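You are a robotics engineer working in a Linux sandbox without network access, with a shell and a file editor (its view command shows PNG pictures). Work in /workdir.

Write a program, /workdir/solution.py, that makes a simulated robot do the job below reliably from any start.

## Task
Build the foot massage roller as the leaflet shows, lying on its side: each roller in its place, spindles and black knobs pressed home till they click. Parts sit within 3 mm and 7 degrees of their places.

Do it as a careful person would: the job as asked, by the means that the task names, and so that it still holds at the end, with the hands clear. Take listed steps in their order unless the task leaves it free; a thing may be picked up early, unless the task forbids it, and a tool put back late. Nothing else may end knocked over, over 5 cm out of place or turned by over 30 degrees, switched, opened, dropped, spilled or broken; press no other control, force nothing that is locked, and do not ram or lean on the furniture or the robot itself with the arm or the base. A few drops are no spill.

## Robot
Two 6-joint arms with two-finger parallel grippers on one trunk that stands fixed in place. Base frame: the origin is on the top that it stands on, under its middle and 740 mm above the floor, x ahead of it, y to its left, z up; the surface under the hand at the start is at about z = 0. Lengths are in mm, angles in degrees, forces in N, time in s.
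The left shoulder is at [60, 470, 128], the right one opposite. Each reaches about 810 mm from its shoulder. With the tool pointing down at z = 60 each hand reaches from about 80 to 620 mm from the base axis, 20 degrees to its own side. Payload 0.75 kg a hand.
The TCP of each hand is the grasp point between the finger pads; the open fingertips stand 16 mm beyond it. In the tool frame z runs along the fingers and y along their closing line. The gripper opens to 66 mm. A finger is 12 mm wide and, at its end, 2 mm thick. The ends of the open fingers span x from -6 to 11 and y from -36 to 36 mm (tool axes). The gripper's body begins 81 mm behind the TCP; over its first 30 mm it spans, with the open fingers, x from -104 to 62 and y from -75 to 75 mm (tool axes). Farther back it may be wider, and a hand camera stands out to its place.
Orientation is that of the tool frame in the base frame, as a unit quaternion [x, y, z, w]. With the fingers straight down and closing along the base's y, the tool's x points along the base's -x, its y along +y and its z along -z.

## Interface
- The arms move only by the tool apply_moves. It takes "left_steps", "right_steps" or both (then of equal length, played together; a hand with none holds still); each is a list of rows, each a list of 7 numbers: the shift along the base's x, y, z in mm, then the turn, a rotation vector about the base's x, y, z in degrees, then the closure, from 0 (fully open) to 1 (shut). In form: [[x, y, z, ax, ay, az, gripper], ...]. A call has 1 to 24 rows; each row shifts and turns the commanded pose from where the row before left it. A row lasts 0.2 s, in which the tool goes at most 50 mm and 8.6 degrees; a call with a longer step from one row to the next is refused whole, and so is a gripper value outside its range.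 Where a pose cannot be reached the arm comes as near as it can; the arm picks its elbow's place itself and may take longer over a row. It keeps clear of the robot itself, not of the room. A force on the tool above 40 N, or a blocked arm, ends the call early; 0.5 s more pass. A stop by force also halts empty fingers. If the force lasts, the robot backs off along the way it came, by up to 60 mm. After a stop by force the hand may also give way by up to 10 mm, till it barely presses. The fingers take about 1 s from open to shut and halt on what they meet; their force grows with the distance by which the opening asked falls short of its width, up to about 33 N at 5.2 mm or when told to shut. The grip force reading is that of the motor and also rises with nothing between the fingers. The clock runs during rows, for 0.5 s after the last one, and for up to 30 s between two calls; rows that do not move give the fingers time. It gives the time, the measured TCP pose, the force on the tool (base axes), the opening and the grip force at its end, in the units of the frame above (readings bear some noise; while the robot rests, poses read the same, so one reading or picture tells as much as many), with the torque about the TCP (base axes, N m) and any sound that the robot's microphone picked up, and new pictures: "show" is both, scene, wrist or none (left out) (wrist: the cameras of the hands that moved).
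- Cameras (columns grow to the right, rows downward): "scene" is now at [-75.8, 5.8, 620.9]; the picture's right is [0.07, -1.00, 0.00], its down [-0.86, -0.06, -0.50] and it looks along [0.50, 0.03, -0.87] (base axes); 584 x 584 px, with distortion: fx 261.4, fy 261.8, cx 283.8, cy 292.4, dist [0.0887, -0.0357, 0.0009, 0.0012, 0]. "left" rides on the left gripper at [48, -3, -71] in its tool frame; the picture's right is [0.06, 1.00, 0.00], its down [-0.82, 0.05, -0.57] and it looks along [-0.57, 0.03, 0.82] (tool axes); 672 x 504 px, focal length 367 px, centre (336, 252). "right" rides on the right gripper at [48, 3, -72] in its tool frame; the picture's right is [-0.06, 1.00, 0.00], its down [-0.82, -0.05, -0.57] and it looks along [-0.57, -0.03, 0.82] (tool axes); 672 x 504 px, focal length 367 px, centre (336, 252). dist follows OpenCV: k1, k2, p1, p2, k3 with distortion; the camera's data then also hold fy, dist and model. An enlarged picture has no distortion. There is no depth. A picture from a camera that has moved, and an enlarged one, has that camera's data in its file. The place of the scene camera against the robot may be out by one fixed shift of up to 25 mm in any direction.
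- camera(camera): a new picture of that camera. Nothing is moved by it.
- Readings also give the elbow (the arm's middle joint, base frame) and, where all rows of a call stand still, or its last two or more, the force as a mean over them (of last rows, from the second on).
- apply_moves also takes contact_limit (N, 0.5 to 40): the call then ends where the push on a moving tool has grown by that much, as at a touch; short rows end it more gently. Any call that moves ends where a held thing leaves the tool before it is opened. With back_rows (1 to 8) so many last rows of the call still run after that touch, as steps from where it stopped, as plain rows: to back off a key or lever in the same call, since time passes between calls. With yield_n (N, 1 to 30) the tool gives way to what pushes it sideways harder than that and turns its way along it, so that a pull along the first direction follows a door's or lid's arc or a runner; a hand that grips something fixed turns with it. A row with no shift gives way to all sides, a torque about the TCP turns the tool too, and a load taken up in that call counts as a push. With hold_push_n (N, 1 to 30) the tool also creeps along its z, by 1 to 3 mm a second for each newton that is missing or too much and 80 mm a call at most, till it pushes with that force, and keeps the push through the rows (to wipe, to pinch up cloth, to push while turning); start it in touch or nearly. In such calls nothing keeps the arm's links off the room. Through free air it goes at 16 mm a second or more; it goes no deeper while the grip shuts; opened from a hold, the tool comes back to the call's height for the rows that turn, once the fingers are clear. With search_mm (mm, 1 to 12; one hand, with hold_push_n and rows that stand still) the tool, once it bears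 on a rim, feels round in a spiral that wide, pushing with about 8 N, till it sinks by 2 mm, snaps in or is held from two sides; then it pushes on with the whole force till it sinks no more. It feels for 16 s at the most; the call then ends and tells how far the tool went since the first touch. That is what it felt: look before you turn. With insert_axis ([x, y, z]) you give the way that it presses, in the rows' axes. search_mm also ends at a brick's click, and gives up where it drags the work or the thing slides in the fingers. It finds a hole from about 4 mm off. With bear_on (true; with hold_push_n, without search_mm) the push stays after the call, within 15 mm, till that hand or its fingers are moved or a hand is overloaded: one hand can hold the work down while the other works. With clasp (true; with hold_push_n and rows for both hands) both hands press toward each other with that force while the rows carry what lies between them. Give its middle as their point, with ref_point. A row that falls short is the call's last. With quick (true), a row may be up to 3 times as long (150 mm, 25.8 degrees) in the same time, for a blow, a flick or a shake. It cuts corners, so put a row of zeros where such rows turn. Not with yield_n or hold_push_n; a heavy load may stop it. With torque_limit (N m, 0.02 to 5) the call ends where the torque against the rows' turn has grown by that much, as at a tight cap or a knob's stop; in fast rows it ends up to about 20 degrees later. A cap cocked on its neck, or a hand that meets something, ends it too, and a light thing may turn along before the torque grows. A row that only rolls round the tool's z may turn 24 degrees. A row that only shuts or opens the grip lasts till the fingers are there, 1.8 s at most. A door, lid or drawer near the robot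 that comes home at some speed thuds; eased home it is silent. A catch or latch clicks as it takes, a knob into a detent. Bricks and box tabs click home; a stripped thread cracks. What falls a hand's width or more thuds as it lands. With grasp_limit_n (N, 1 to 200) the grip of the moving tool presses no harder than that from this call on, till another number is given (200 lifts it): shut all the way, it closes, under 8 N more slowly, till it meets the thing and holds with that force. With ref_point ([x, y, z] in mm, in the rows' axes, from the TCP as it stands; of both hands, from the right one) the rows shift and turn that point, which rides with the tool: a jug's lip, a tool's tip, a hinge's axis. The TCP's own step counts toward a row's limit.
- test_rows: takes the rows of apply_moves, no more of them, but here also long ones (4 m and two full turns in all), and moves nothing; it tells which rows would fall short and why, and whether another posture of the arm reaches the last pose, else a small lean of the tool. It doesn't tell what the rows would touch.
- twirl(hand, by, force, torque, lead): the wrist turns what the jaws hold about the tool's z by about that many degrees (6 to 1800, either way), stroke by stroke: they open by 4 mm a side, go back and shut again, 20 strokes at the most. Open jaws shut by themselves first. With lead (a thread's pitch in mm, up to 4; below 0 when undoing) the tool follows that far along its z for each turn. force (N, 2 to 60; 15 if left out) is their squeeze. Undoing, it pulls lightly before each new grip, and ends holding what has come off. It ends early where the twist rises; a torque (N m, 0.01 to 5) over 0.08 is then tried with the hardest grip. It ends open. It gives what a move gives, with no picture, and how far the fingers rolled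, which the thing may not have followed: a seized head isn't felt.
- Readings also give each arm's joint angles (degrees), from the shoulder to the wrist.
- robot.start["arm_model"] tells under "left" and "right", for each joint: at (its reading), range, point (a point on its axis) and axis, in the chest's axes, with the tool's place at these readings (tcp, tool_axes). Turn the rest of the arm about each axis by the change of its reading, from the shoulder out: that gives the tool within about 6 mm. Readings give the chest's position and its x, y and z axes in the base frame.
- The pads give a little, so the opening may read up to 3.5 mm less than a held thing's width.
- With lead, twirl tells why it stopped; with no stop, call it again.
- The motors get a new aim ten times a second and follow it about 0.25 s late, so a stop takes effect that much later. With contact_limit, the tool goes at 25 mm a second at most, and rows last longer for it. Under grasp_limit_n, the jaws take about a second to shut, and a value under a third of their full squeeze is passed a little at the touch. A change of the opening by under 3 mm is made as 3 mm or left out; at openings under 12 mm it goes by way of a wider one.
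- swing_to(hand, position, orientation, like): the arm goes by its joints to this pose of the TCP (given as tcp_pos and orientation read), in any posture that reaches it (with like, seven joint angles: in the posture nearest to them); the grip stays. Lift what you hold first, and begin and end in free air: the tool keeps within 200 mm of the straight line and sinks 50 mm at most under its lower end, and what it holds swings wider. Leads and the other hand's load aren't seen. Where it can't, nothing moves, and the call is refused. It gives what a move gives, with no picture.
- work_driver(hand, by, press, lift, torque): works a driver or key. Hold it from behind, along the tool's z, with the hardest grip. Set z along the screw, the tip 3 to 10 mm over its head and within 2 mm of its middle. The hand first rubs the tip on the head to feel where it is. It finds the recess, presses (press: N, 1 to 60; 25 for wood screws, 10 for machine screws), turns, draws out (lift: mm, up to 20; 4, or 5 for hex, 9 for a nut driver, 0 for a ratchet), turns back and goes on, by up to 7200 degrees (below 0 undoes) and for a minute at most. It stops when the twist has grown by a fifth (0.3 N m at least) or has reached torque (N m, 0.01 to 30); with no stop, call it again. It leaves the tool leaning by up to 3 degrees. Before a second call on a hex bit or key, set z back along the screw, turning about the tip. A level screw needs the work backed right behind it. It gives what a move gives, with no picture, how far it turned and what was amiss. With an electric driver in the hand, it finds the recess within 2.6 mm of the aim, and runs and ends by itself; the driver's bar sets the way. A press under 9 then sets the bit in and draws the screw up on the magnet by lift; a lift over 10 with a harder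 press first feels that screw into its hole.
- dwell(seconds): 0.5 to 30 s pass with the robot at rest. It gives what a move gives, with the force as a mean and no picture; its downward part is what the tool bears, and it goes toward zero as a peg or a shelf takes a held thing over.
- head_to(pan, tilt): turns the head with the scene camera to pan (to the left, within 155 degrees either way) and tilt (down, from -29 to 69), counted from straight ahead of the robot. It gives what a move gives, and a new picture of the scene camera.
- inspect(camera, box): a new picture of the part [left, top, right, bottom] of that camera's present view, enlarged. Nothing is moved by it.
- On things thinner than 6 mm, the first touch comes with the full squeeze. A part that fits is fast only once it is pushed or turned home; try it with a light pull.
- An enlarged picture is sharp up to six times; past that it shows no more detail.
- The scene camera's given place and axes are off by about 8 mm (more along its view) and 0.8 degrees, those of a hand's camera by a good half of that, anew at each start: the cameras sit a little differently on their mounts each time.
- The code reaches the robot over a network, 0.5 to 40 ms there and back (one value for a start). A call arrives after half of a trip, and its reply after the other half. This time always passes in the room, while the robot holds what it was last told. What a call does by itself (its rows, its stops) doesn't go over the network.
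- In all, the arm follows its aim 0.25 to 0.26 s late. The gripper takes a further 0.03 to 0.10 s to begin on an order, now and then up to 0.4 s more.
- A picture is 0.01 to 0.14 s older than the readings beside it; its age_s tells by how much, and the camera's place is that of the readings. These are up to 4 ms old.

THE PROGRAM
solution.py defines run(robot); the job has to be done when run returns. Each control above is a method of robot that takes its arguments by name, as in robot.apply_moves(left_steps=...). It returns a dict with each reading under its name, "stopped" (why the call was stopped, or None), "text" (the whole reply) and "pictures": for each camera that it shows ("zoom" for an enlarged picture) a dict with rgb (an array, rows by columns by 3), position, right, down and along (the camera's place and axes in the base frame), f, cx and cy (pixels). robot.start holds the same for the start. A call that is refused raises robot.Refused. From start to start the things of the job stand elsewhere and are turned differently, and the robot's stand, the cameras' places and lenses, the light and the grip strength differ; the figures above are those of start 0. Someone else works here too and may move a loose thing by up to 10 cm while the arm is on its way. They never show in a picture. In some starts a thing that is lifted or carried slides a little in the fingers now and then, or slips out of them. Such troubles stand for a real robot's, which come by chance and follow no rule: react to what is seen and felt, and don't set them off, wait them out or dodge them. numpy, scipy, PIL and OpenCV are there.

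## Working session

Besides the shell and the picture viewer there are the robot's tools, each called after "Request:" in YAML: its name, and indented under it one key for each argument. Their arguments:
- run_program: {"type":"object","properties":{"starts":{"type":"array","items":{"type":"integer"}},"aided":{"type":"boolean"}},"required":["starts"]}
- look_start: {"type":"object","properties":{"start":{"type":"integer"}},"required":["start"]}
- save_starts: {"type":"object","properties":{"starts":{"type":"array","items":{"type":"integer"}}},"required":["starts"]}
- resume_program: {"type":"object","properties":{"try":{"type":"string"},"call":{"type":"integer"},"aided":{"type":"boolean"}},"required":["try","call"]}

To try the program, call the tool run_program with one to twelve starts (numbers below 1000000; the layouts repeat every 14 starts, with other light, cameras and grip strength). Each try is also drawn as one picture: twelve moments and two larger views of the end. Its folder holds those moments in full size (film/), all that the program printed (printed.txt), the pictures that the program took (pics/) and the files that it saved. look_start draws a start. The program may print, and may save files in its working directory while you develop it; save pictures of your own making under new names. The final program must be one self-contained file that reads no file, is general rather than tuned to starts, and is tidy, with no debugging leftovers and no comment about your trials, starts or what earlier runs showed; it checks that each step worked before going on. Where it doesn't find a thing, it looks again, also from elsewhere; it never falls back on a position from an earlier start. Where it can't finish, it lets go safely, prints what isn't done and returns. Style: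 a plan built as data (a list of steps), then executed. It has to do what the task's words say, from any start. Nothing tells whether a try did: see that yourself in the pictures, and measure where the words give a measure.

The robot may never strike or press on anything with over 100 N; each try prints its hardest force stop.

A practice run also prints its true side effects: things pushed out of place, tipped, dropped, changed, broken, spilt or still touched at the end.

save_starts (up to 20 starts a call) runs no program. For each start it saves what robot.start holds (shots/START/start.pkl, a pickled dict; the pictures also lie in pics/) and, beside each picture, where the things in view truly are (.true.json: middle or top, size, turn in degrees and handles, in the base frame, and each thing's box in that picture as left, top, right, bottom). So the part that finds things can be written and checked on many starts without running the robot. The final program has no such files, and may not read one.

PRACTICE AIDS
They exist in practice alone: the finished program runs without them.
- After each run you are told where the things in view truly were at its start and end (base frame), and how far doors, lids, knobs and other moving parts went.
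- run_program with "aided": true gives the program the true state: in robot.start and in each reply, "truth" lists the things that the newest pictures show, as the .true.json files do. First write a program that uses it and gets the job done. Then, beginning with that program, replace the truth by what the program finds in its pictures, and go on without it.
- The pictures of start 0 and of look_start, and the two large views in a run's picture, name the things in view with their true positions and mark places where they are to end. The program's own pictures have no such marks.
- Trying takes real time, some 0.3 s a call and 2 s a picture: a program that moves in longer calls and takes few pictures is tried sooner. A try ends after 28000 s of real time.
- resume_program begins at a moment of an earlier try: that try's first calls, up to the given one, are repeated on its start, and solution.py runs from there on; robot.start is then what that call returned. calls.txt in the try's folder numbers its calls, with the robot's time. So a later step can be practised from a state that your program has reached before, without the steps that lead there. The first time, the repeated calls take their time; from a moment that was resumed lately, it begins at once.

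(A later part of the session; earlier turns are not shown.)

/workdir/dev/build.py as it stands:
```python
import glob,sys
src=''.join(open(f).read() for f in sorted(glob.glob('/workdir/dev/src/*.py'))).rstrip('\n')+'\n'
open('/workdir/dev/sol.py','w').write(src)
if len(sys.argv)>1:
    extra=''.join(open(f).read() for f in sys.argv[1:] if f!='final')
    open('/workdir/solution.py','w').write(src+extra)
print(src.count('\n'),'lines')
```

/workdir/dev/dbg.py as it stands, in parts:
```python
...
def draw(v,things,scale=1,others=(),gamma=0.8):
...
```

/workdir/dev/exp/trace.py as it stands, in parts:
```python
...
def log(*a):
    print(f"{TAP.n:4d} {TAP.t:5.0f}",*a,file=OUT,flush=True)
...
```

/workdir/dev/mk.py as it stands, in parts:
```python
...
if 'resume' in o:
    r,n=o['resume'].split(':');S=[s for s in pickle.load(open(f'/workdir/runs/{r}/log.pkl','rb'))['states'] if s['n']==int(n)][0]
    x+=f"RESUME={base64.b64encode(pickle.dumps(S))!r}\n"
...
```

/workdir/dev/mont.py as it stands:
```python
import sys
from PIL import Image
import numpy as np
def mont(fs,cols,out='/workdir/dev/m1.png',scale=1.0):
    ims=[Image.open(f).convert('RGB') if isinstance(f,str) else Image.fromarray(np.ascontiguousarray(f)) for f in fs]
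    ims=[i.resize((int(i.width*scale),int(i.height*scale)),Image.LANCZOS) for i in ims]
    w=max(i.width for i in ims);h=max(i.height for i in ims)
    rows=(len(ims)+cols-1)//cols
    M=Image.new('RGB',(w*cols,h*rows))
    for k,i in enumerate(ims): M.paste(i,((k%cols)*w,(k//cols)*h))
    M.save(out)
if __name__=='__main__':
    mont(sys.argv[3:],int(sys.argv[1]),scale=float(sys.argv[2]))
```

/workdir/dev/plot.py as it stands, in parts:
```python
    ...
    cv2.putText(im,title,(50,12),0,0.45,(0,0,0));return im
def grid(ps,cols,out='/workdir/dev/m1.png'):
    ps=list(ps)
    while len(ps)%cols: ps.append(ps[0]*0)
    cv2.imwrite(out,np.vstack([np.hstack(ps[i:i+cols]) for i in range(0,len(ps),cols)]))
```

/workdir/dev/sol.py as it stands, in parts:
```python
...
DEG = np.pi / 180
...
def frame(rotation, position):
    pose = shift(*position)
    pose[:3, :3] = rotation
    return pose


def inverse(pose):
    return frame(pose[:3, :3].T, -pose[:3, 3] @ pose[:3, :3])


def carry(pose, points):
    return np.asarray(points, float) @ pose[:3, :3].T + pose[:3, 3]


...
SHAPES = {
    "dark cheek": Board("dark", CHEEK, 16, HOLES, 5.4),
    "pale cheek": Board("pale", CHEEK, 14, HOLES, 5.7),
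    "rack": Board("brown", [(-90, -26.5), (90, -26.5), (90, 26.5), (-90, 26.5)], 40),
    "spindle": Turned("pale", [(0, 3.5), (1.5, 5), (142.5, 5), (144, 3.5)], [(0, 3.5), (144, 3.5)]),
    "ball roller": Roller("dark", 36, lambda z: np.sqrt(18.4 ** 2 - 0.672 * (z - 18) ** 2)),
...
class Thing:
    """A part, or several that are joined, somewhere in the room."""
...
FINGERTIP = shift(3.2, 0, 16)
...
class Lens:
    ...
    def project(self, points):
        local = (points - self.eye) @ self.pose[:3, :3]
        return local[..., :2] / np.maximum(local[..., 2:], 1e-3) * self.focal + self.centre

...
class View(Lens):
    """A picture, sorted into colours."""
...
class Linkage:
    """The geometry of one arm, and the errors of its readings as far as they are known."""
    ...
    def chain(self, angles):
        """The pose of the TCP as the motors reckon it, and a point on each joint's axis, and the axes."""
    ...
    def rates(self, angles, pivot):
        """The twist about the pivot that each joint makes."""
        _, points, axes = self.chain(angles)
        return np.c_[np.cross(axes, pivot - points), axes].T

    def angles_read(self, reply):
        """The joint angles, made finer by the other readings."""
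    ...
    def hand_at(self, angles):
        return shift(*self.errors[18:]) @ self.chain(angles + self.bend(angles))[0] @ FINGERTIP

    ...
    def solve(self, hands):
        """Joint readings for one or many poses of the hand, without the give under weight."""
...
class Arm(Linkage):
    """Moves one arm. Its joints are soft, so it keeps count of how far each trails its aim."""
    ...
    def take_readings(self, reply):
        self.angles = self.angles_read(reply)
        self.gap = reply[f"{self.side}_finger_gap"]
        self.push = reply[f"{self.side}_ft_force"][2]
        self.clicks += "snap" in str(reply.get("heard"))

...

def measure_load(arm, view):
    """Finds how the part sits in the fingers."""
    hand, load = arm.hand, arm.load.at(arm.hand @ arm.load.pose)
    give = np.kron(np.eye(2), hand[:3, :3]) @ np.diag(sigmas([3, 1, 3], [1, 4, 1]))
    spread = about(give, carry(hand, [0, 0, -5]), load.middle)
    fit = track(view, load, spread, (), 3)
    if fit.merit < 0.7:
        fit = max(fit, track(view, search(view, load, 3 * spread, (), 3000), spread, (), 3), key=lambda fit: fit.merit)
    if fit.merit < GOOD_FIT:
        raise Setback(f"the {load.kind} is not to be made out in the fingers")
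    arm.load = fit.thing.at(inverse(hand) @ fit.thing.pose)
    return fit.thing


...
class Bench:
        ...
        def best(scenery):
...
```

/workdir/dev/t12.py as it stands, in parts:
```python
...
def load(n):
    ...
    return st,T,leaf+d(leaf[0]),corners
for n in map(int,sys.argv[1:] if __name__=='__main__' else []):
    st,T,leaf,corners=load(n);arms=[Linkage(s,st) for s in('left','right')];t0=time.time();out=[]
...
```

View /workdir/runs/028_start5/film.png

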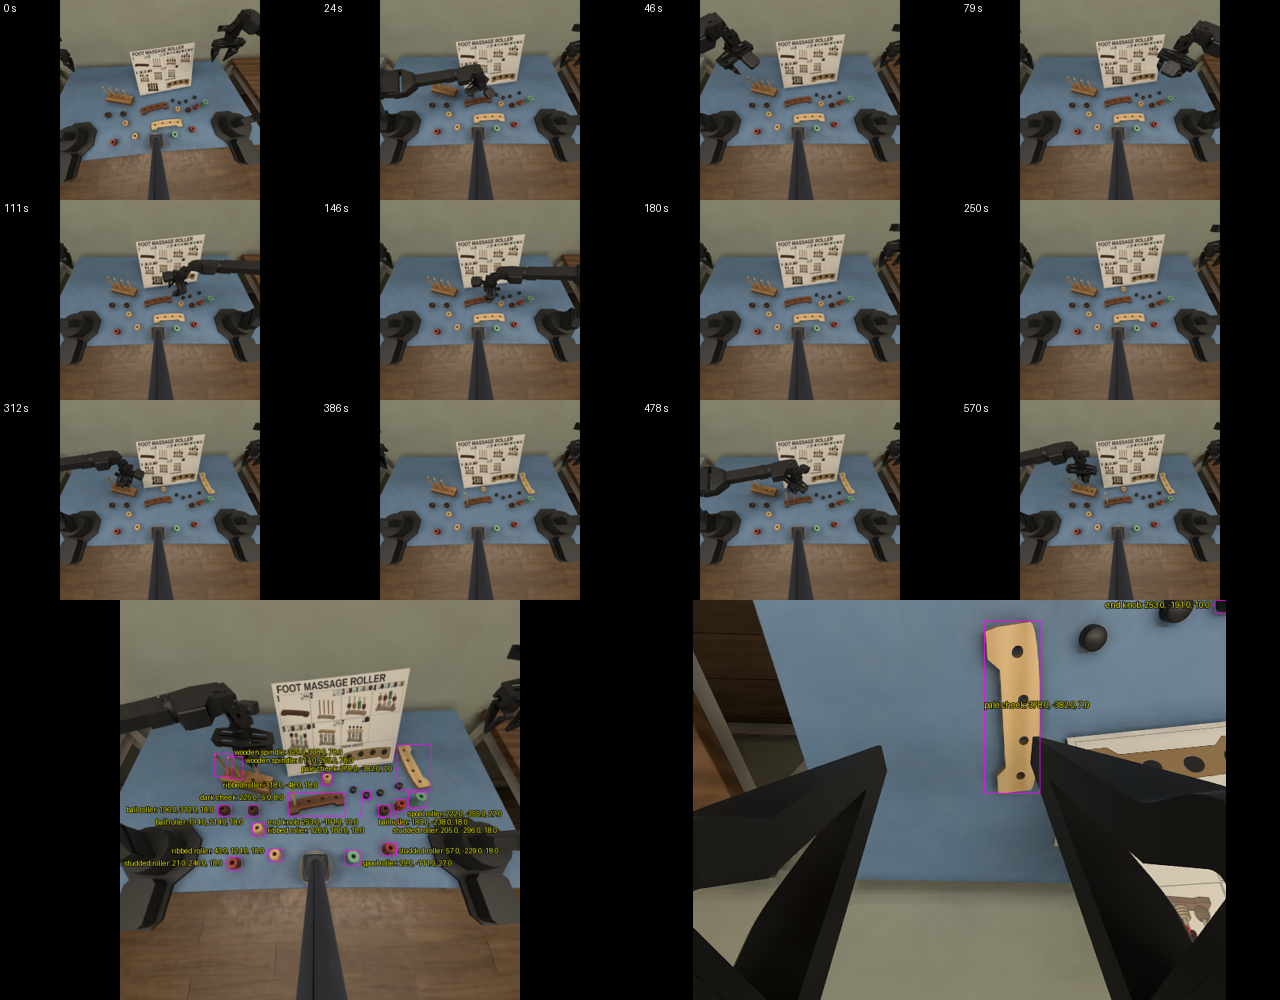

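```bash
cd /workdir/dev; cat > ana.py <<'EOF'
from dbg import *
import re
def unplain(p): return p and Thing(p[0],p[1],[(SHAPES[k],q) for k,q in p[2]])
class Run:
    def __init__(s,name):
        s.dir=glob.glob(f'/workdir/runs/{name}*')[0] if not name.startswith('/') else name
        d=pickle.load(open(s.dir+'/log.pkl','rb'));s.calls={c[0]:c for c in d['calls']};s.fits=d['fits'];s.states=d['states']
        s.pics=sorted(glob.glob(s.dir+'/pics/*.png'),key=lambda f:int(f.split('/')[-1].split('_')[0]))
        s.piccalls=[c[0] for c in d['calls'] if c[1] in('camera','inspect','head_to')]
    def arm(s,side,n=1e9):
        S=[x for x in s.states if x['n']<=n][-1];d=[a for a in S['arms'] if a['side']==side][0]
        a=Arm.__new__(Arm);a.__dict__.update(d);a.picture={**d['picture'],'rgb':np.zeros(d['picture']['rgb'],np.uint8)};return a
    def pic(s,n):
        P=s.pics[len(s.pics)-len(s.piccalls):];return cv2.imread(P[s.piccalls.index(n)])[...,::-1]
    def view(s,f):
        rgb=s.pic(f['n']);v=View(dict(rgb=rgb,f=f['f'],cx=f['centre'][0]+.5,cy=f['centre'][1]+.5),f['pose'])
        v.hidden=np.unpackbits(f['hidden'])[:rgb.shape[0]*rgb.shape[1]].reshape(rgb.shape[:2]);return v
    def show(s,ns,cols=2,scale=1,crop=None,out='/workdir/dev/m1.png'):
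        ims=[]
        for n in ns:
            F=[f for f in s.fits if f['n']==n];v=s.view(F[0]);best={}
            for f in F:
                if f['who'] not in best or sum(f['score'][:2])>sum(best[f['who']]['score'][:2]): best[f['who']]=f
            T=[unplain(f['fit']) for f in best.values()];im=draw(v,T,scale)
            if crop:
                c=(v.project(carry(T[0].pose,[[0,0,0]]))[0]*scale).astype(int);h=crop*scale;c=np.clip(c,h,np.array(im.shape[1::-1])-h);im=im[c[1]-h:c[1]+h,c[0]-h:c[0]+h].copy()
            cv2.putText(im,str(n),(5,15),0,0.5,(255,255,255));ims.append(im)
        mont(ims,cols,out)
    def path(s,side,a,b,point=None):
        A=s.arm(side,a);last=None
        if point is None:
            f=[f for f in s.fits if f['n']<=a and f['who']=='measure_load'][-1]
            point=carry(inverse(A.hand_at(A.angles_read(s.calls[f['n']][3]))),f['fit'][1][:3,3])
        for n in range(a,b+1):
            r=s.calls[n][3];q=A.angles_read(r);H=A.hand_at(q)
            rows=np.array(s.calls[n][2].get(side+'_steps',[[0]*7]))
            print(n,s.calls[n][1][:5],carry(H,point).round(1),'dq',(0 if last is None else (q-last)/DEG),'F',r[side+'_ft_force'],'cmd',rows[:,:6].sum(0).round(1),r.get('heard') or '');last=q
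if __name__=='__main__':
    R=Run(sys.argv[1]);R.show([int(x) for x in sys.argv[2:]])
EOF
python3 -c "
from ana import *
R=Run('028');R.path('left',146,161);R.path('left',169,175);R.path('left',190,197);R.path('left',270,276);R.show([146,238,257,293])"
```

```text
Traceback (most recent call last):
  File "<string>", line 3, in <module>
    R=Run('028');R.path('left',146,161);R.path('left',169,175);R.path('left',190,197);R.path('left',270,276);R.show([146,238,257,293])
                 ~~~~~~^^^^^^^^^^^^^^^^
  File "/workdir/dev/ana.py", line 33, in path
    point=carry(inverse(A.hand_at(A.angles_read(s.calls[f['n']][3]))),f['fit'][1][:3,3])
                                  ~~~~~~~~~~~~~^^^^^^^^^^^^^^^^^^^^
  File "/workdir/dev/sol.py", line 594, in angles_read
    angles = np.delete(reply[f"{self.side}_joint angles"], 2) * signs * DEG
                       ~~~~~^^^^^^^^^^^^^^^^^^^^^^^^^^^^^
KeyError: 'left_joint angles'
```

View /workdir/dev/m1.png

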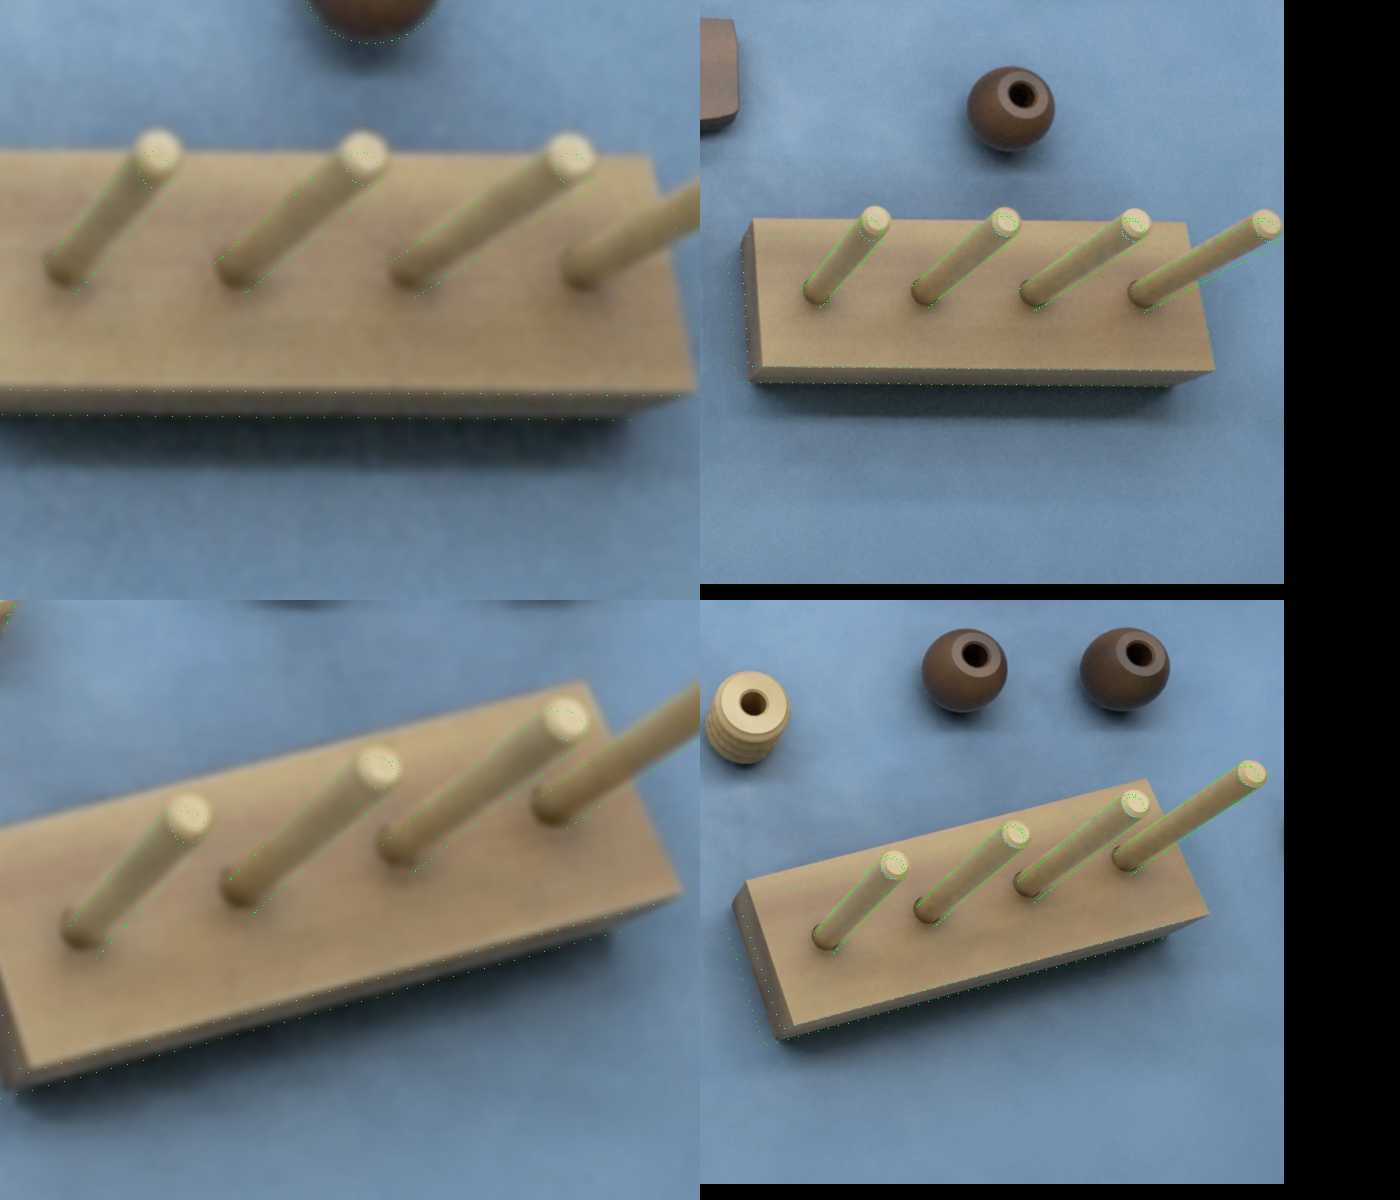

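```bash
cd /workdir/dev; python3 - <<'EOF'
s=open('ana.py').read()
s=s.replace("    def arm(s,side,n=1e9):","    def rd(s,n):\n        while 'left_elbow' not in s.calls[n][3]: n-=1\n        return s.calls[n][3]\n    def arm(s,side,n=1e9):")
s=s.replace("A.angles_read(s.calls[f['n']][3])","A.angles_read(s.rd(f['n']))").replace("r=s.calls[n][3];q","r=s.rd(n);q")
open('ana.py','w').write(s)
EOF
python3 -c "
from ana import *
R=Run('028');R.path('left',146,161);R.path('left',169,175);R.path('left',190,197);R.path('left',270,276);R.show([146,238,257,293])"
```

```text
146 camer [215.9  61.7  30.7] dq 0 F [-2.9, 12.1, -3.5] cmd [0 0 0 0 0 0] 
147 apply [215.9  68.8  25.3] dq [ 0.77 -2.76  5.12 -0.6  -3.95 -0.08] F [4.0, -12.2, 0.9] cmd [ 2.6 14.7 -0.3 -2.   0.2  0.5] 
148 apply [215.1  69.9  18.6] dq [ 0.04  0.87  0.04 -0.11 -0.09  0.21] F [-0.8, 2.2, 1.5] cmd [ -1.   -2.3 -15.5   1.5   0.8  -0.3] 
149 apply [214.8  71.1  17.6] dq [-0.01  0.17 -0.04  0.03  0.21 -0.01] F [-2.3, 8.2, -1.2] cmd [-0.2 -0.4  2.  -0.4 -0.  -0.1] 
150 apply [214.8  70.7  17.7] dq [-0.   -0.01 -0.01 -0.02 -0.04  0.  ] F [-2.5, 6.5, -0.5] cmd [-0.  -0.6  0.  -0.2  0.  -0.1] 
151 apply [214.9  70.6  17.7] dq [-0.01  0.   -0.01  0.01 -0.01  0.03] F [-2.6, 4.8, -0.8] cmd [-0.1 -0.5  0.  -0.1  0.  -0.1] 
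152 apply [212.4  66.7  17.7] dq [-0.03  0.   -0.01 -0.65 -0.5   0.35] F [-0.9, 0.9, 0.6] cmd [-0.  -0.4  0.  -0.1  0.  -0.1] 
153 apply [215.3  67.9  17.5] dq [ 0.04  0.01  0.01  0.54 -0.01  0.03] F [1.1, -1.5, -0.6] cmd [ 1.   1.7  0.   0.5 -0.3 -0.1] 
154 apply [215.2  68.7  17.5] dq [-0.01  0.01 -0.02  0.07  0.17 -1.21] F [0.2, 1.5, 0.0] cmd [-0.1  0.1  0.   0.   0.   1.6] 
155 apply [215.   69.4  17.5] dq [-0.01  0.02 -0.02  0.05  0.14 -1.29] F [-2.9, 6.6, -0.6] cmd [ 0.1 -0.2  0.  -0.1 -0.1  1.3] 
156 apply [215.7  67.9  17.5] dq [ 0.   -0.01  0.01 -0.   -0.3   0.99] F [0.7, -0.2, 0.7] cmd [-0.6 -1.3  0.  -0.4  0.2 -1.7] 
157 apply [213.9  68.3  17.5] dq [-0.04 -0.    0.   -0.23  0.18  0.78] F [-1.4, 0.5, -1.2] cmd [-0.7  1.1  0.   0.3  0.2 -0.6] 
158 apply [213.8  66.9  16.3] dq [ 0.03  0.13  0.03 -0.19 -0.32  1.89] F [-0.1, 1.6, 3.0] cmd [ 0.5 -1.4 -5.6  0.3  0.1 -1.9] 
159 apply [214.8  67.2  15.9] dq [ 0.02  0.13 -0.11  0.16  0.07 -0.26] F [-3.8, 9.7, 5.5] cmd [ 1.1  0.5 -4.6  0.7 -0.1  1. ] 
160 apply [215.2  66.6  15.9] dq [-0.02  0.01 -0.02  0.06 -0.11  0.23] F [-2.2, 4.1, 9.5] cmd [-0.3 -0.2 -3.1  0.3  0.3 -1. ] 
161 apply [212.9  71.9  24.4] dq [ 0.02 -0.37 -1.07 -0.04  2.47 -1.04] F [0.4, 0.4, -6.3] cmd [-0.1  1.1 30.9 -1.8 -0.7  1.8] 
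169 apply [212.9  69.9  16.7] dq 0 F [1.8, -4.6, -3.5] cmd [ 1.7 -1.   1.6 -0.5 -0.6 -0.1] 
170 apply [215.6  68.7  17.8] dq [-0.01 -0.18  0.04  0.4  -0.36  0.01] F [4.0, -7.0, -0.2] cmd [ 0.2 -0.2  1.  -0.2 -0.1 -0. ] 
171 apply [214.3  68.   18.2] dq [ 0.   -0.03 -0.05 -0.27  0.03 -0.36] F [3.0, -1.8, -1.5] cmd [-1.1 -0.4 -2.2  0.2  0.4  0.5] 
172 apply [213.5  65.4  15.8] dq [-0.03  0.29  0.04 -0.28 -0.55  0.73] F [-1.6, 3.6, 3.7] cmd [  0.4  -0.6 -10.9   1.2   0.4  -0.8] 
173 apply [214.3  66.1  15.7] dq [-0.12  0.19 -0.26  0.35  0.32  0.01] F [-3.8, 9.0, 4.7] cmd [ 0.9  1.2 -4.4  0.9 -0.  -0.1] 
174 apply [214.3  66.2  15.7] dq [ 0.    0.17 -0.23  0.01  0.25 -0.06] F [-3.0, 7.6, 7.6] cmd [ 0.4  0.5 -2.8  0.6  0.   0.5] 
175 apply [217.   70.6  26. ] dq [ 0.83 -0.91 -0.65 -0.41  1.66  0.05] F [-1.0, 1.2, -5.9] cmd [ 4.4  2.  30.9 -3.2 -0.2  0.5] 
190 apply [214.2  71.   17.4] dq 0 F [-2.6, 4.4, -0.8] cmd [ 0.7  0.6  0.   0.2 -0.2 -0.4] 
191 apply [214.8  70.   17.2] dq [-0.01  0.02  0.01  0.05 -0.23 -1.08] F [-1.1, 1.0, 1.2] cmd [ 0.5 -1.3 -0.  -0.4 -0.2  1.8] 
192 apply [213.9  68.7  17.2] dq [-0.01 -0.01  0.01 -0.24 -0.17  0.65] F [-1.1, 3.1, -0.5] cmd [-1.2 -0.1  0.  -0.   0.4 -1.5] 
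193 apply [213.6  69.3  14.5] dq [ 0.08  0.36 -0.01 -0.11  0.02  1.11] F [-3.1, 5.4, 0.4] cmd [ 0.   0.1 -4.9  0.6  0.3 -1.1] 
194 apply [213.6  69.8  11. ] dq [ 0.01  0.47  0.01  0.01 -0.1   0.39] F [-1.7, 2.0, 2.4] cmd [ 0.5 -1.2 -4.3  0.1  0.1 -0.4] 
195 camer [213.6  69.8  11. ] dq [0. 0. 0. 0. 0. 0.] F [-1.7, 2.0, 2.4] cmd [0 0 0 0 0 0] 
196 apply [213.9  69.5   5.5] dq [-0.03  0.05  1.    0.06 -1.32 -0.58] F [1.5, -4.2, 3.3] cmd [-0.8  2.1 -5.1 -0.2 -0.1  1.3] 
197 apply [213.9  69.4   5.3] dq [-0.   -0.02  0.06 -0.   -0.08  0.  ] F [0.6, -0.4, 1.2] cmd [ 0.1 -0.3  0.7 -0.  -0.  -0.1] 
270 apply [228.1  23.2  19.6] dq 0 F [-2.2, 7.0, -1.4] cmd [-1.1 -0.5 -0.  -0.1  0.3  0.5] 
271 apply [228.9  19.5  19.3] dq [ 0.01  0.03  0.02 -0.11 -0.72 -0.52] F [0.8, -2.6, 1.2] cmd [ 0.7 -1.2 -0.  -0.3 -0.2  0.5] 
272 apply [228.2  20.6  19.3] dq [-0.01 -0.    0.01 -0.04  0.22  0.71] F [0.4, 0.0, -0.4] cmd [-0.4  1.1  0.   0.3  0.1 -1.5] 
273 apply [229.6  18.5  17.7] dq [-0.02  0.19 -0.02  0.11 -0.5   1.2 ] F [0.0, 0.1, 3.7] cmd [ 0.6 -1.7 -6.8  0.3  0.1 -1.1] 
274 apply [229.5  18.9  16. ] dq [-0.02  0.21 -0.01  0.05  0.01 -0.01] F [-1.3, 5.9, 6.3] cmd [-0.   0.1 -6.2  0.7  0.3  0.1] 
275 apply [229.7  18.6  16. ] dq [ 0.01 -0.    0.01 -0.01 -0.07 -0.05] F [-1.3, 3.6, 9.8] cmd [ 0.   0.1 -3.2  0.4  0.1  0.7] 
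276 apply [227.5  23.5  23.8] dq [ 0.03 -0.04 -1.42 -0.07  2.6  -1.57] F [-0.5, 0.1, -5.6] cmd [-0.5  0.5 32.3 -2.  -0.9  1.3] 
```

View /workdir/dev/m1.png

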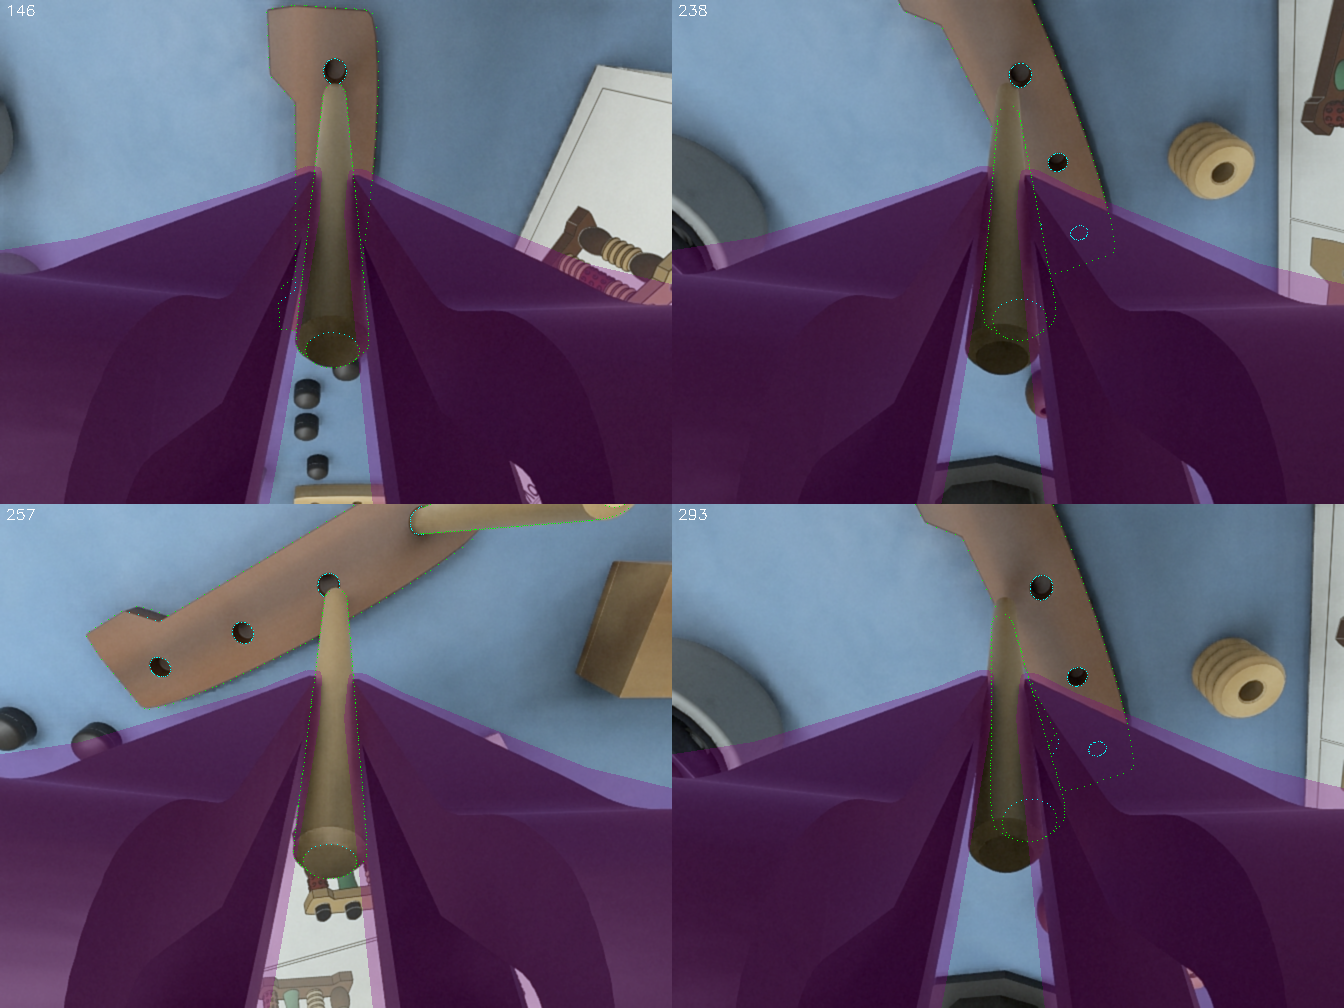

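```bash
cd /workdir/dev; cat fr1.py | head -50; echo ------; cat fr2.py | head -50; grep -n "search_mm" -r exp/*.py ../runs/*/solution.py | head -5; python3 -c "
from ana import *
R=Run('028');print(R.calls[152][2]);print(R.calls[152][3]['text'])"
```

```text
import sys,glob; sys.path.insert(0,'/workdir/dev')
from kin1 import *
def grav(h,q):
    p,R,P,A=fk(h,q,True)
    pts=[(0.5*(P[1]+P[2]),0.8,1),(0.5*(P[2]+P[3]),0.75,2),(P[3]+R[:,2]*75,0.75,5)]
    return np.array([sum(A[j]@np.cross((x-P[j])/1000,[0,0,-9.81*m]) for x,m,l in pts if l>=j) for j in range(6)])
for f in sorted(glob.glob('runs/010_*/log.pkl'))[:6]+glob.glob('runs/00[45]*/log.pkl'):
    log,pics=pickle.load(open(f,'rb'))
    for h in HS:
        D=[];S=[];G=[]
        for a,b in zip(log,log[1:]):
            dq=np.degrees(b['c'][h]-a['c'][h])
            if np.abs(dq).max()<1e-6: continue
            D.append(np.degrees(b['c'][h]-b['q'][h]));S.append(np.where(np.abs(dq)>2,np.sign(dq),0));G.append(grav(h,b['q'][h]))
        D,S,G=map(np.array,(D,S,G))
        if len(D)<5: continue
        out=[]
        for j in range(6):
            m=S[:,j]!=0
            if m.sum()<4: out.append('   -   ');continue
            A=np.c_[S[m,j],np.ones(m.sum())];x=np.linalg.lstsq(A,D[m,j],rcond=None)[0]
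            out.append('%.2f %+.2f (%.2f)'%(*x,np.std(A@x-D[m,j])))
        print(f[5:16],h[0],len(D),' | '.join(out))
------
import sys,glob; sys.path.insert(0,'dev')
import pickle,numpy as np
from scipy.optimize import least_squares
for f in sorted(glob.glob('runs/013_*/log.pkl')):
  out=pickle.load(open(f,'rb'));tags=np.array([o[0] for o in out])
  for h in ('left','right'):
    C=np.degrees([o[1][h] for o in out]);Q=np.degrees([o[2][h] for o in out]);M=np.diff(Q,axis=0);E=C[1:]-Q[:-1]
    for t in sorted(set(tags)):
      m=tags[1:]==t;s=''
      for j in range(6):
        if str(j) in t.split(']')[0]:
            g=lambda x:np.sign(E[m,j]-x[0])*np.maximum(0,np.abs(E[m,j]-x[0])-x[1])-M[m,j]
            x=least_squares(g,[E[m,j].mean(),0.2]).x;mv=np.abs(E[m,j]-x[0])>x[1]
            s+=' | b%+.2f d%.2f s%.2f'%(*x,np.sqrt((g(x)[mv]**2).mean()))
        else: s+=' | %.2f'%np.sqrt((M[m,j]**2).mean())
      print(f[9:17],h[0],t.ljust(12),s)
{'left_steps': [[-0.04604370520908674, -0.44286267806036506, 0.009279581570098117, -0.12650293227324064, 0.014878156716274493, -0.06383972293793806, 1.0], [0.0, 0.0, 0.0, 0.0, 0.0, 0.0, 1.0]]}
time_s: 324.9
left_tcp_pos: [215.2, 64.1, 130.3]
left_orientation: [0.636, 0.772, -0.001, -0.006]
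left_ft_force: [-0.9, 0.9, 0.6]
left_moment: [0.17, 0.02, 0.07]
left_finger_gap: 8.6
left_finger_force: 27.5
left_joint angles: [68.8, 16.9, 0.0, 86.1, 0.4, 77.6, -10.3]
left_elbow: [112.0, 334.9, 398.0]
right_tcp_pos: [302.2, -450.7, 267.2]
right_orientation: [-0.031, 0.999, 0.006, 0.008]
right_ft_force: [3.4, 0.2, 1.4]
right_moment: [0.01, 0.05, 0.0]
right_finger_gap: 52.2
right_finger_force: 0.0
right_joint angles: [4.0, -22.1, 0.0, 104.8, 0.6, 96.4, 0.5]
right_elbow: [2.2, -474.0, 427.9]
left joints allow a turn about the tool's z of: [160.0, -180.0]
chest position: [0.1, 0.1, 127.8]
chest axes: [[1.0, 0.0, 0.0], [0.0, 1.0, 0.0], [0.0, 0.0, 1.0]]
head pan, tilt: [0.0, 64.1]
```

```bash
cd /workdir/dev; cat >> ana.py <<'EOF'
def joints(R,side):
    """per call: aim, angle, torque"""
    A=R.arm(side);A.errors=np.zeros(21);out=[];C=None
    for n in sorted(R.calls):
        c=R.calls[n];r=c[3]
        if 'left_elbow' not in r: continue
        q=A.angles_read(r);T=A.chain(q)[0]
        if C is None or r.get('stopped'): C=T.copy()
        else:
            for row in c[2].get(side+'_steps',[]):
                C=frame(Rotation.from_rotvec(np.array(row[3:6])*DEG).as_matrix()@C[:3,:3],C[:3,3]+row[:3])
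        if side+'_steps' not in c[2]: continue
        J=A.rates(q,T[:3,3]);tau=J.T@np.r_[r[side+'_ft_force'],np.array(r[side+'_moment'])*1000]/1000
        out.append((n,A.solve(C@FINGERTIP)/DEG,q/DEG,tau))
    return out
EOF
python3 -c "
from ana import *
R=Run('028');O=joints(R,'left');np.set_printoptions(formatter={'float':lambda x:'%5.2f'%x})
for a,b in zip(O,O[1:]):
    if 147<=b[0]<=160 or 183<=b[0]<=194: print(b[0],'dc',b[1]-a[1],'dq',b[2]-a[2],'lag',b[1]-b[2],'tau',b[3])
L=np.array([o[1]-o[2] for o in O]);T=np.array([o[3] for o in O])
for j in range(6):
    m=np.array([o[0]>130 for o in O]);p=np.polyfit(T[m,j],L[m,j],1);print(j,p,np.std(L[m,j]),np.std(L[m,j]-np.polyval(p,T[m,j])))
"
```

```text
147 dc [ 1.41 -3.74  5.61 -0.90 -3.72  0.98] dq [ 0.77 -2.76  5.12 -0.60 -3.95 -0.08] lag [ 0.45 -0.81 -0.66  0.23  0.77  0.22] tau [-0.24 -0.15 -3.51 -0.04 -2.45 -0.06]
148 dc [-0.14  2.07 -0.04 -0.21 -0.34  0.16] dq [ 0.04  0.87  0.04 -0.11 -0.09  0.21] lag [ 0.28  0.40 -0.74  0.13  0.52  0.17] tau [ 0.01 -0.68  0.17  0.07  0.45  0.01]
149 dc [ 0.00 -0.26 -0.01 -0.10 -0.08  0.15] dq [-0.01  0.17 -0.04  0.03  0.21 -0.01] lag [ 0.29 -0.04 -0.70 -0.01  0.22  0.32] tau [ 0.42  0.53  2.64  0.18  1.72 -0.06]
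150 dc [ 0.00  0.00 -0.00 -0.07 -0.15  0.07] dq [-0.00 -0.01 -0.01 -0.02 -0.04  0.00] lag [ 0.29 -0.03 -0.69 -0.06  0.11  0.39] tau [ 0.14  0.32  2.13  0.01  1.51 -0.13]
151 dc [ 0.00  0.00 -0.00 -0.07 -0.11  0.08] dq [-0.01  0.00 -0.01  0.01 -0.01  0.03] lag [ 0.30 -0.04 -0.69 -0.14  0.01  0.44] tau [-0.16  0.49  1.83 -0.13  1.24 -0.14]
152 dc [ 0.00  0.00 -0.00 -0.06 -0.11  0.08] dq [-0.03  0.00 -0.01 -0.65 -0.50  0.35] lag [ 0.33 -0.04 -0.68  0.46  0.41  0.16] tau [-0.16 -0.10  0.30 -0.08  0.40 -0.07]
153 dc [-0.01 -0.00 -0.00  0.47  0.37  0.01] dq [ 0.04  0.01  0.01  0.54 -0.01  0.03] lag [ 0.29 -0.05 -0.70  0.39  0.78  0.14] tau [ 0.24  0.15 -0.42  0.03 -0.48 -0.03]
154 dc [-0.01  0.01 -0.01 -0.01  0.06 -1.60] dq [-0.01  0.01 -0.02  0.07  0.17 -1.21] lag [ 0.29 -0.06 -0.69  0.32  0.67 -0.24] tau [ 0.19 -0.05  0.31  0.10  0.22  0.13]
155 dc [-0.01  0.00 -0.01  0.02 -0.05 -1.29] dq [-0.01  0.02 -0.02  0.05  0.14 -1.29] lag [ 0.29 -0.07 -0.68  0.29  0.48 -0.25] tau [-0.26  0.09  1.95 -0.12  1.28  0.12]
156 dc [ 0.01 -0.00  0.00 -0.33 -0.27  1.76] dq [ 0.00 -0.01  0.01 -0.00 -0.30  0.99] lag [ 0.30 -0.07 -0.69 -0.05  0.50  0.52] tau [ 0.38 -0.19 -0.21  0.11  0.02 -0.13]
157 dc [ 0.00 -0.00 -0.00 -0.07  0.36  0.61] dq [-0.04 -0.00  0.00 -0.23  0.18  0.78] lag [ 0.35 -0.07 -0.69  0.12  0.68  0.35] tau [-0.39  0.38  0.47 -0.15  0.06 -0.10]
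158 dc [-0.00  0.72  0.03 -0.01 -0.46  1.86] dq [ 0.03  0.13  0.03 -0.19 -0.32  1.89] lag [ 0.31  0.52 -0.69  0.30  0.54  0.32] tau [ 0.35 -1.16 -0.32  0.16  0.46 -0.14]
159 dc [-0.00  0.60  0.01  0.36  0.00 -1.06] dq [ 0.02  0.13 -0.11  0.16  0.07 -0.26] lag [ 0.29  0.99 -0.56  0.50  0.47 -0.49] tau [-0.14 -2.43  1.17 -0.14  2.06  0.12]
160 dc [ 0.00  0.42 -0.02 -0.12 -0.01  1.07] dq [-0.02  0.01 -0.02  0.06 -0.11  0.23] lag [ 0.31  1.40 -0.56  0.32  0.57  0.35] tau [-0.10 -3.93 -1.30 -0.14  1.15 -0.15]
183 dc [-0.00 -0.33 -0.02  0.37  0.01 -0.68] dq [ 0.00  0.01  0.01  0.26  0.20  0.03] lag [ 0.01 -0.35  0.02  1.15 -0.14 -1.51] tau [-0.12 -0.15  1.14 -0.07  0.81  0.07]
184 dc [ 0.00 -0.00  0.01 -0.07 -0.28  0.32] dq [-0.02  0.11 -0.06  0.12  0.03 -0.02] lag [ 0.04 -0.46  0.09  0.95 -0.45 -1.18] tau [-0.38  0.22  1.98 -0.18  1.47  0.13]
185 dc [-0.01  0.01 -0.02  0.02 -0.02 -1.05] dq [ 0.03  0.02 -0.02 -0.01  0.01 -1.05] lag [-0.00 -0.47  0.09  0.99 -0.47 -1.18] tau [-0.34  0.35  2.68 -0.16  1.74  0.10]
186 dc [-0.01  0.01 -0.01  0.01 -0.04 -0.75] dq [ 0.00  0.00  0.01  0.08 -0.42 -0.89] lag [-0.01 -0.46  0.07  0.92 -0.09 -1.03] tau [ 0.28 -0.29  0.31  0.15  0.29  0.10]
187 dc [ 0.01 -0.01  0.01 -0.31  0.35  1.25] dq [-0.02  0.02  0.02 -0.19  0.70  0.73] lag [ 0.01 -0.49  0.06  0.80 -0.44 -0.52] tau [-0.43  0.51  1.47 -0.18  0.77 -0.10]
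188 dc [ 0.01 -0.00  0.01  0.05 -0.50  0.55] dq [ 0.03  0.01 -0.01 -0.01 -0.74  0.58] lag [-0.01 -0.50  0.08  0.85 -0.20 -0.55] tau [-0.07 -0.89 -0.90 -0.13 -0.11 -0.15]
189 dc [-0.00  0.00 -0.01 -0.00  0.40 -0.11] dq [ 0.01  0.01  0.01 -0.20 -0.01  0.12] lag [-0.02 -0.51  0.07  1.05  0.21 -0.78] tau [-0.25 -0.97 -2.20 -0.12 -1.20 -0.12]
190 dc [ 0.00 -0.00  0.01  0.25  0.08  0.34] dq [-0.01 -0.02  0.00  0.30  0.56  0.31] lag [-0.01 -0.50  0.07  0.99 -0.27 -0.75] tau [-0.25  0.21  1.46 -0.23  0.88 -0.12]
191 dc [-0.02  0.02 -0.02  0.04 -0.37 -1.80] dq [-0.01  0.02  0.01  0.05 -0.23 -1.08] lag [-0.02 -0.49  0.04  0.98 -0.41 -1.48] tau [-0.42 -0.37  0.16 -0.04  0.42  0.13]
192 dc [ 0.01 -0.02  0.02 -0.36  0.07  1.63] dq [-0.01 -0.01  0.01 -0.24 -0.17  0.65] lag [ 0.00 -0.50  0.05  0.86 -0.17 -0.49] tau [ 0.15  0.07  0.89 -0.09  0.52 -0.12]
193 dc [ 0.01  0.62  0.04 -0.01 -0.03  1.10] dq [ 0.08  0.36 -0.01 -0.11  0.02  1.11] lag [-0.06 -0.24  0.10  0.96 -0.22 -0.49] tau [-0.32 -0.31  1.40 -0.20  1.09 -0.10]
194 dc [ 0.00  0.54  0.03 -0.01 -0.42  0.44] dq [ 0.01  0.47  0.01  0.01 -0.10  0.39] lag [-0.07 -0.16  0.12  0.94 -0.54 -0.44] tau [-0.28 -0.93  0.09 -0.13  0.61 -0.10]
0 [-0.40  0.26] 0.3881114459532807 0.36773307572893954
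1 [-0.34 -0.39] 0.7074726848038774 0.47386369160430264
2 [-0.14 -0.25] 0.45587964291415667 0.37335399744126
3 [-0.55  0.14] 0.7074003485178404 0.7014171216598758
4 [ 0.01  0.12] 0.392015094312939 0.39186582121941704
5 [-2.36 -0.34] 0.5820967371119072 0.5230529254071098
```

```bash
cd /workdir/dev; cat > exp/g1.py <<'EOF'


def run(robot):
    np.set_printoptions(formatter={'float':lambda x:'%6.2f'%x},linewidth=200)
    A=Linkage.__new__(Linkage);A.side='left';A.inward=-1;A.shoulder=np.array([60,470,127.8])
    q0=A.angles_read(robot.start)
    def show(r,t): print(t,r['time_s'],(A.angles_read(r)-q0)/DEG,r['left_ft_force'],r['left_moment'],r['left_finger_force'])
    for k in range(6): show(robot.apply_moves(left_steps=[[0,0,0,0,0,0,1]]),'zero')
    for k in range(3): show(robot.dwell(seconds=0.6),'dwell')
    show(robot.apply_moves(left_steps=[[0,0,8,0,0,0,1]]),'up')
    for k in range(6): show(robot.apply_moves(left_steps=[[0,0,0,0,0,0,1]]),'zero')
EOF
python3 build.py exp/g1.py
```

```text
1820 lines
```

Request:
resume_program:
  try: "028_start5"
  call: 149

```text
start 5: the program ran to its end; ended at 335 s after 16 calls; force stops 0; side effects: fr spindle3 is still touched; picture: runs/029_start5/film.png
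truly, at the start (base frame, mm): dark cheek middle [225.0, -6.0, 8.0], turned -79.0 degrees; pale cheek middle [102.0, -75.0, 7.0], turned -87.0 degrees; ball roller middle [196.0, 312.0, 18.0], turned -117.0 degrees; ribbed roller middle [43.0, 124.0, 18.0], turned -71.0 degrees; ball roller middle [194.0, 214.0, 18.0], turned -95.0 degrees; ribbed roller middle [194.0, -163.0, 18.0], turned -81.0 degrees; studded roller middle [21.0, 246.0, 18.0], turned -104.0 degrees; ribbed roller middle [126.0, 188.0, 18.0], turned -75.0 degrees; spool roller middle [29.0, -111.0, 27.0], turned -79.0 degrees; spool roller middle [222.0, -355.0, 27.0], turned -114.0 degrees; studded roller middle [57.0, -229.0, 18.0], turned -99.0 degrees; ball roller middle [187.0, -238.0, 18.0], turned -80.0 degrees; studded roller middle [205.0, -296.0, 18.0], turned -72.0 degrees; wooden spindle middle [330.0, 307.0, 78.0], turned -105.0 degrees; end knob middle [253.0, -191.0, 10.0], turned -76.0 degrees; wooden spindle middle [318.0, 265.0, 78.0], turned -105.0 degrees
truly, at the end (base frame, mm): dark cheek middle [225.0, -6.0, 8.0], turned -79.0 degrees; pale cheek middle [378.0, -382.0, 7.0], turned 10.0 degrees; ball roller middle [196.0, 312.0, 18.0], turned -117.0 degrees; ribbed roller middle [43.0, 124.0, 18.0], turned -71.0 degrees; ball roller middle [194.0, 214.0, 18.0], turned -95.0 degrees; ribbed roller middle [318.0, -48.0, 18.0], turned -92.0 degrees; studded roller middle [21.0, 246.0, 18.0], turned -104.0 degrees; ribbed roller middle [126.0, 188.0, 18.0], turned -75.0 degrees; spool roller middle [29.0, -111.0, 27.0], turned -79.0 degrees; spool roller middle [222.0, -355.0, 27.0], turned -114.0 degrees; studded roller middle [57.0, -229.0, 18.0], turned -99.0 degrees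; ball roller middle [187.0, -238.0, 18.0], turned -80.0 degrees; studded roller middle [205.0, -296.0, 18.0], turned -72.0 degrees; wooden spindle middle [330.0, 307.0, 78.0], turned -105.0 degrees; end knob middle [253.0, -191.0, 10.0], turned -76.0 degrees; wooden spindle middle [318.0, 265.0, 78.0], turned -105.0 degrees
zero 322.8 [ -0.00  -0.00  -0.01  -0.02  -0.05   0.00] [-1.8, 6.3, -1.6] [0.12, 0.03, 0.06] 27.5
zero 323.5 [ -0.01  -0.00  -0.02  -0.02  -0.05  -0.00] [-1.9, 5.5, -0.5] [0.14, 0.02, 0.14] 27.4
zero 324.2 [ -0.01   0.00  -0.03  -0.01  -0.06   0.03] [-2.5, 5.7, -0.6] [0.11, 0.01, 0.08] 27.0
zero 325.0 [ -0.01   0.01  -0.06   0.01  -0.27   0.03] [-0.2, 0.5, 0.6] [0.14, 0.01, 0.09] 27.0
zero 325.7 [ -0.01   0.01  -0.06   0.01  -0.27   0.03] [-0.6, 1.1, 0.7] [0.1, -0.01, 0.12] 26.5
zero 326.4 [ -0.01   0.02  -0.07   0.01  -0.27   0.03] [-0.9, 1.5, 0.7] [0.15, 0.02, 0.07] 26.3
dwell 327.5 [ -0.01   0.03  -0.09   0.01  -0.26   0.03] [-1.2, 1.6, 0.1] [0.14, 0.04, 0.13] 27.2
dwell 328.6 [ -0.02   0.03  -0.08   0.00  -0.27   0.03] [-0.2, 1.0, 0.7] [0.12, 0.02, 0.12] 26.8
dwell 329.8 [ -0.02   0.04  -0.08  -0.00  -0.28   0.02] [0.2, 1.3, 0.5] [0.17, 0.02, 0.1] 27.2
up 330.5 [ -0.03   0.02  -0.53  -0.00   0.95   0.02] [-1.8, 6.2, -5.2] [-0.1, -0.07, 0.09] 27.0
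zero 331.2 [ -0.03   0.01  -0.55  -0.00   0.97   0.02] [-1.8, 4.8, -4.5] [-0.1, -0.09, 0.12] 27.0
zero 331.9 [ -0.03   0.01  -0.57  -0.02   0.96   0.09] [-2.0, 3.0, -4.0] [-0.13, -0.08, 0.1] 26.6
zero 332.7 [ -0.04   0.00  -0.61  -0.02   0.98   0.09] [-2.5, 4.0, -4.4] [-0.09, -0.06, 0.1] 26.6
zero 333.4 [ -0.03   0.02  -0.65  -0.01   0.95   0.09] [-1.6, 4.8, -3.6] [-0.1, -0.1, 0.07] 27.2
zero 334.1 [ -0.02   0.01  -0.66  -0.04   0.94   0.09] [-1.0, 3.8, -3.2] [-0.14, -0.07, 0.08] 26.7
zero 334.8 [ -0.04   0.01  -0.69  -0.01   0.95   0.11] [-1.3, 4.0, -4.0] [-0.07, -0.04, 0.09] 27.0
```

```bash
cd /workdir/dev; python3 -c "
from ana import *
R=Run('028');O=joints(R,'left');np.set_printoptions(formatter={'float':lambda x:'%6.2f'%x})
X=[];Y=[];W=[];Z=[]
w=lambda n:np.r_[R.calls[n][3]['left_ft_force'],R.calls[n][3]['left_moment']]
for a,b in zip(O,O[1:]):
    n=b[0]
    if (148<=n<=157 or 167<=n<=171 or 182<=n<=193 or 240<=n<=249 or 261<=n<=272 or 281<=n<=286):
        X.append((b[1]-b[2])-(a[1]-a[2]));Y.append(b[3]-a[3]);W.append(w(n)-w(a[0]));Z.append(b[2]-a[2])
X,Y,W,Z=map(np.array,(X,Y,W,Z));print(len(X))
for T in (Y,W):
    A=np.linalg.lstsq(X,T,rcond=None)[0];print(A.T,'\n',(X@A-T).std(0),T.std(0))
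    A=np.linalg.lstsq(np.c_[X,Z],T,rcond=None)[0];print(A.T,'\n',(np.c_[X,Z]@A-T).std(0))
"
```

```text
55
[[ -2.78  -0.27   1.03  -0.64   0.05   0.09]
 [ -2.57  -1.10  -2.84   0.61  -1.76   0.17]
 [ -6.22   1.36  -5.78   0.83  -5.12   0.13]
 [ -1.27  -0.14   0.56  -0.57   0.09  -0.16]
 [ -3.16   1.71  -3.22   0.25  -3.26   0.01]
 [ -0.13  -0.04  -0.00  -0.21  -0.01  -0.30]] 
 [  0.35   0.63   1.31   0.17   0.71   0.07] [  0.40   0.89   2.08   0.20   1.42   0.13]
[[ -6.01  -0.35   2.34  -0.57   0.13   0.11  -7.37  -0.17   1.18   0.20  -0.03   0.01]
 [ -3.62  -1.22  -0.90   0.68  -0.50   0.23  -1.85   0.89   1.75   0.10   1.32   0.10]
 [ -7.84   1.15  -1.77   1.49  -2.30   0.47  -4.96   1.81   3.55   0.61   2.91  -0.01]
 [ -3.01  -0.18   1.40  -0.76   0.06  -0.19  -3.62  -0.09   0.85  -0.29  -0.10  -0.01]
 [ -3.86   1.68  -1.60   0.65  -1.87   0.22  -2.79   0.66   1.16   0.36   1.40  -0.08]
 [ -0.23  -0.05  -0.05  -0.18   0.02  -0.27  -0.66   0.04  -0.15  -0.03   0.01  -0.03]] 
 [  0.33   0.51   1.04   0.15   0.59   0.06]
[[  1.15  -3.60   8.16  -2.62   5.90  -0.48]
 [-21.26   7.35 -15.23   1.60 -15.04  -0.01]
 [  7.75   2.46   6.78  -1.81   3.84  -0.42]
 [  0.69   0.06   0.14  -0.26  -0.05  -0.03]
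 [  0.33   0.01   0.02   0.04  -0.04   0.00]
 [  0.13   0.04   0.00   0.21   0.00   0.30]] 
 [  1.59   3.97   1.67   0.16   0.11   0.06] [  2.81   6.99   2.19   0.18   0.11   0.13]
[[ -5.16  -3.75   7.00  -3.20   2.89  -0.82 -13.26  -1.83  -0.88  -0.28  -3.38   0.11]
 [-26.39   7.26  -3.10   3.54  -6.36   1.11 -15.35   3.71  10.29   1.73   8.88  -0.37]
 [ 11.29   2.81   0.09  -1.99   0.10  -0.61   6.28  -2.51  -6.53  -0.16  -3.91  -0.22]
 [  0.42   0.04  -0.48  -0.33  -0.44  -0.06  -0.84  -0.15  -0.75  -0.10  -0.44   0.00]
 [  0.41  -0.00  -0.40   0.26  -0.14   0.04  -0.49  -0.01  -0.51   0.33  -0.11  -0.00]
 [  0.25   0.05   0.03   0.18  -0.03   0.27   0.67  -0.04   0.13   0.04  -0.01   0.03]] 
 [  1.29   3.15   1.26   0.11   0.08   0.06]
```

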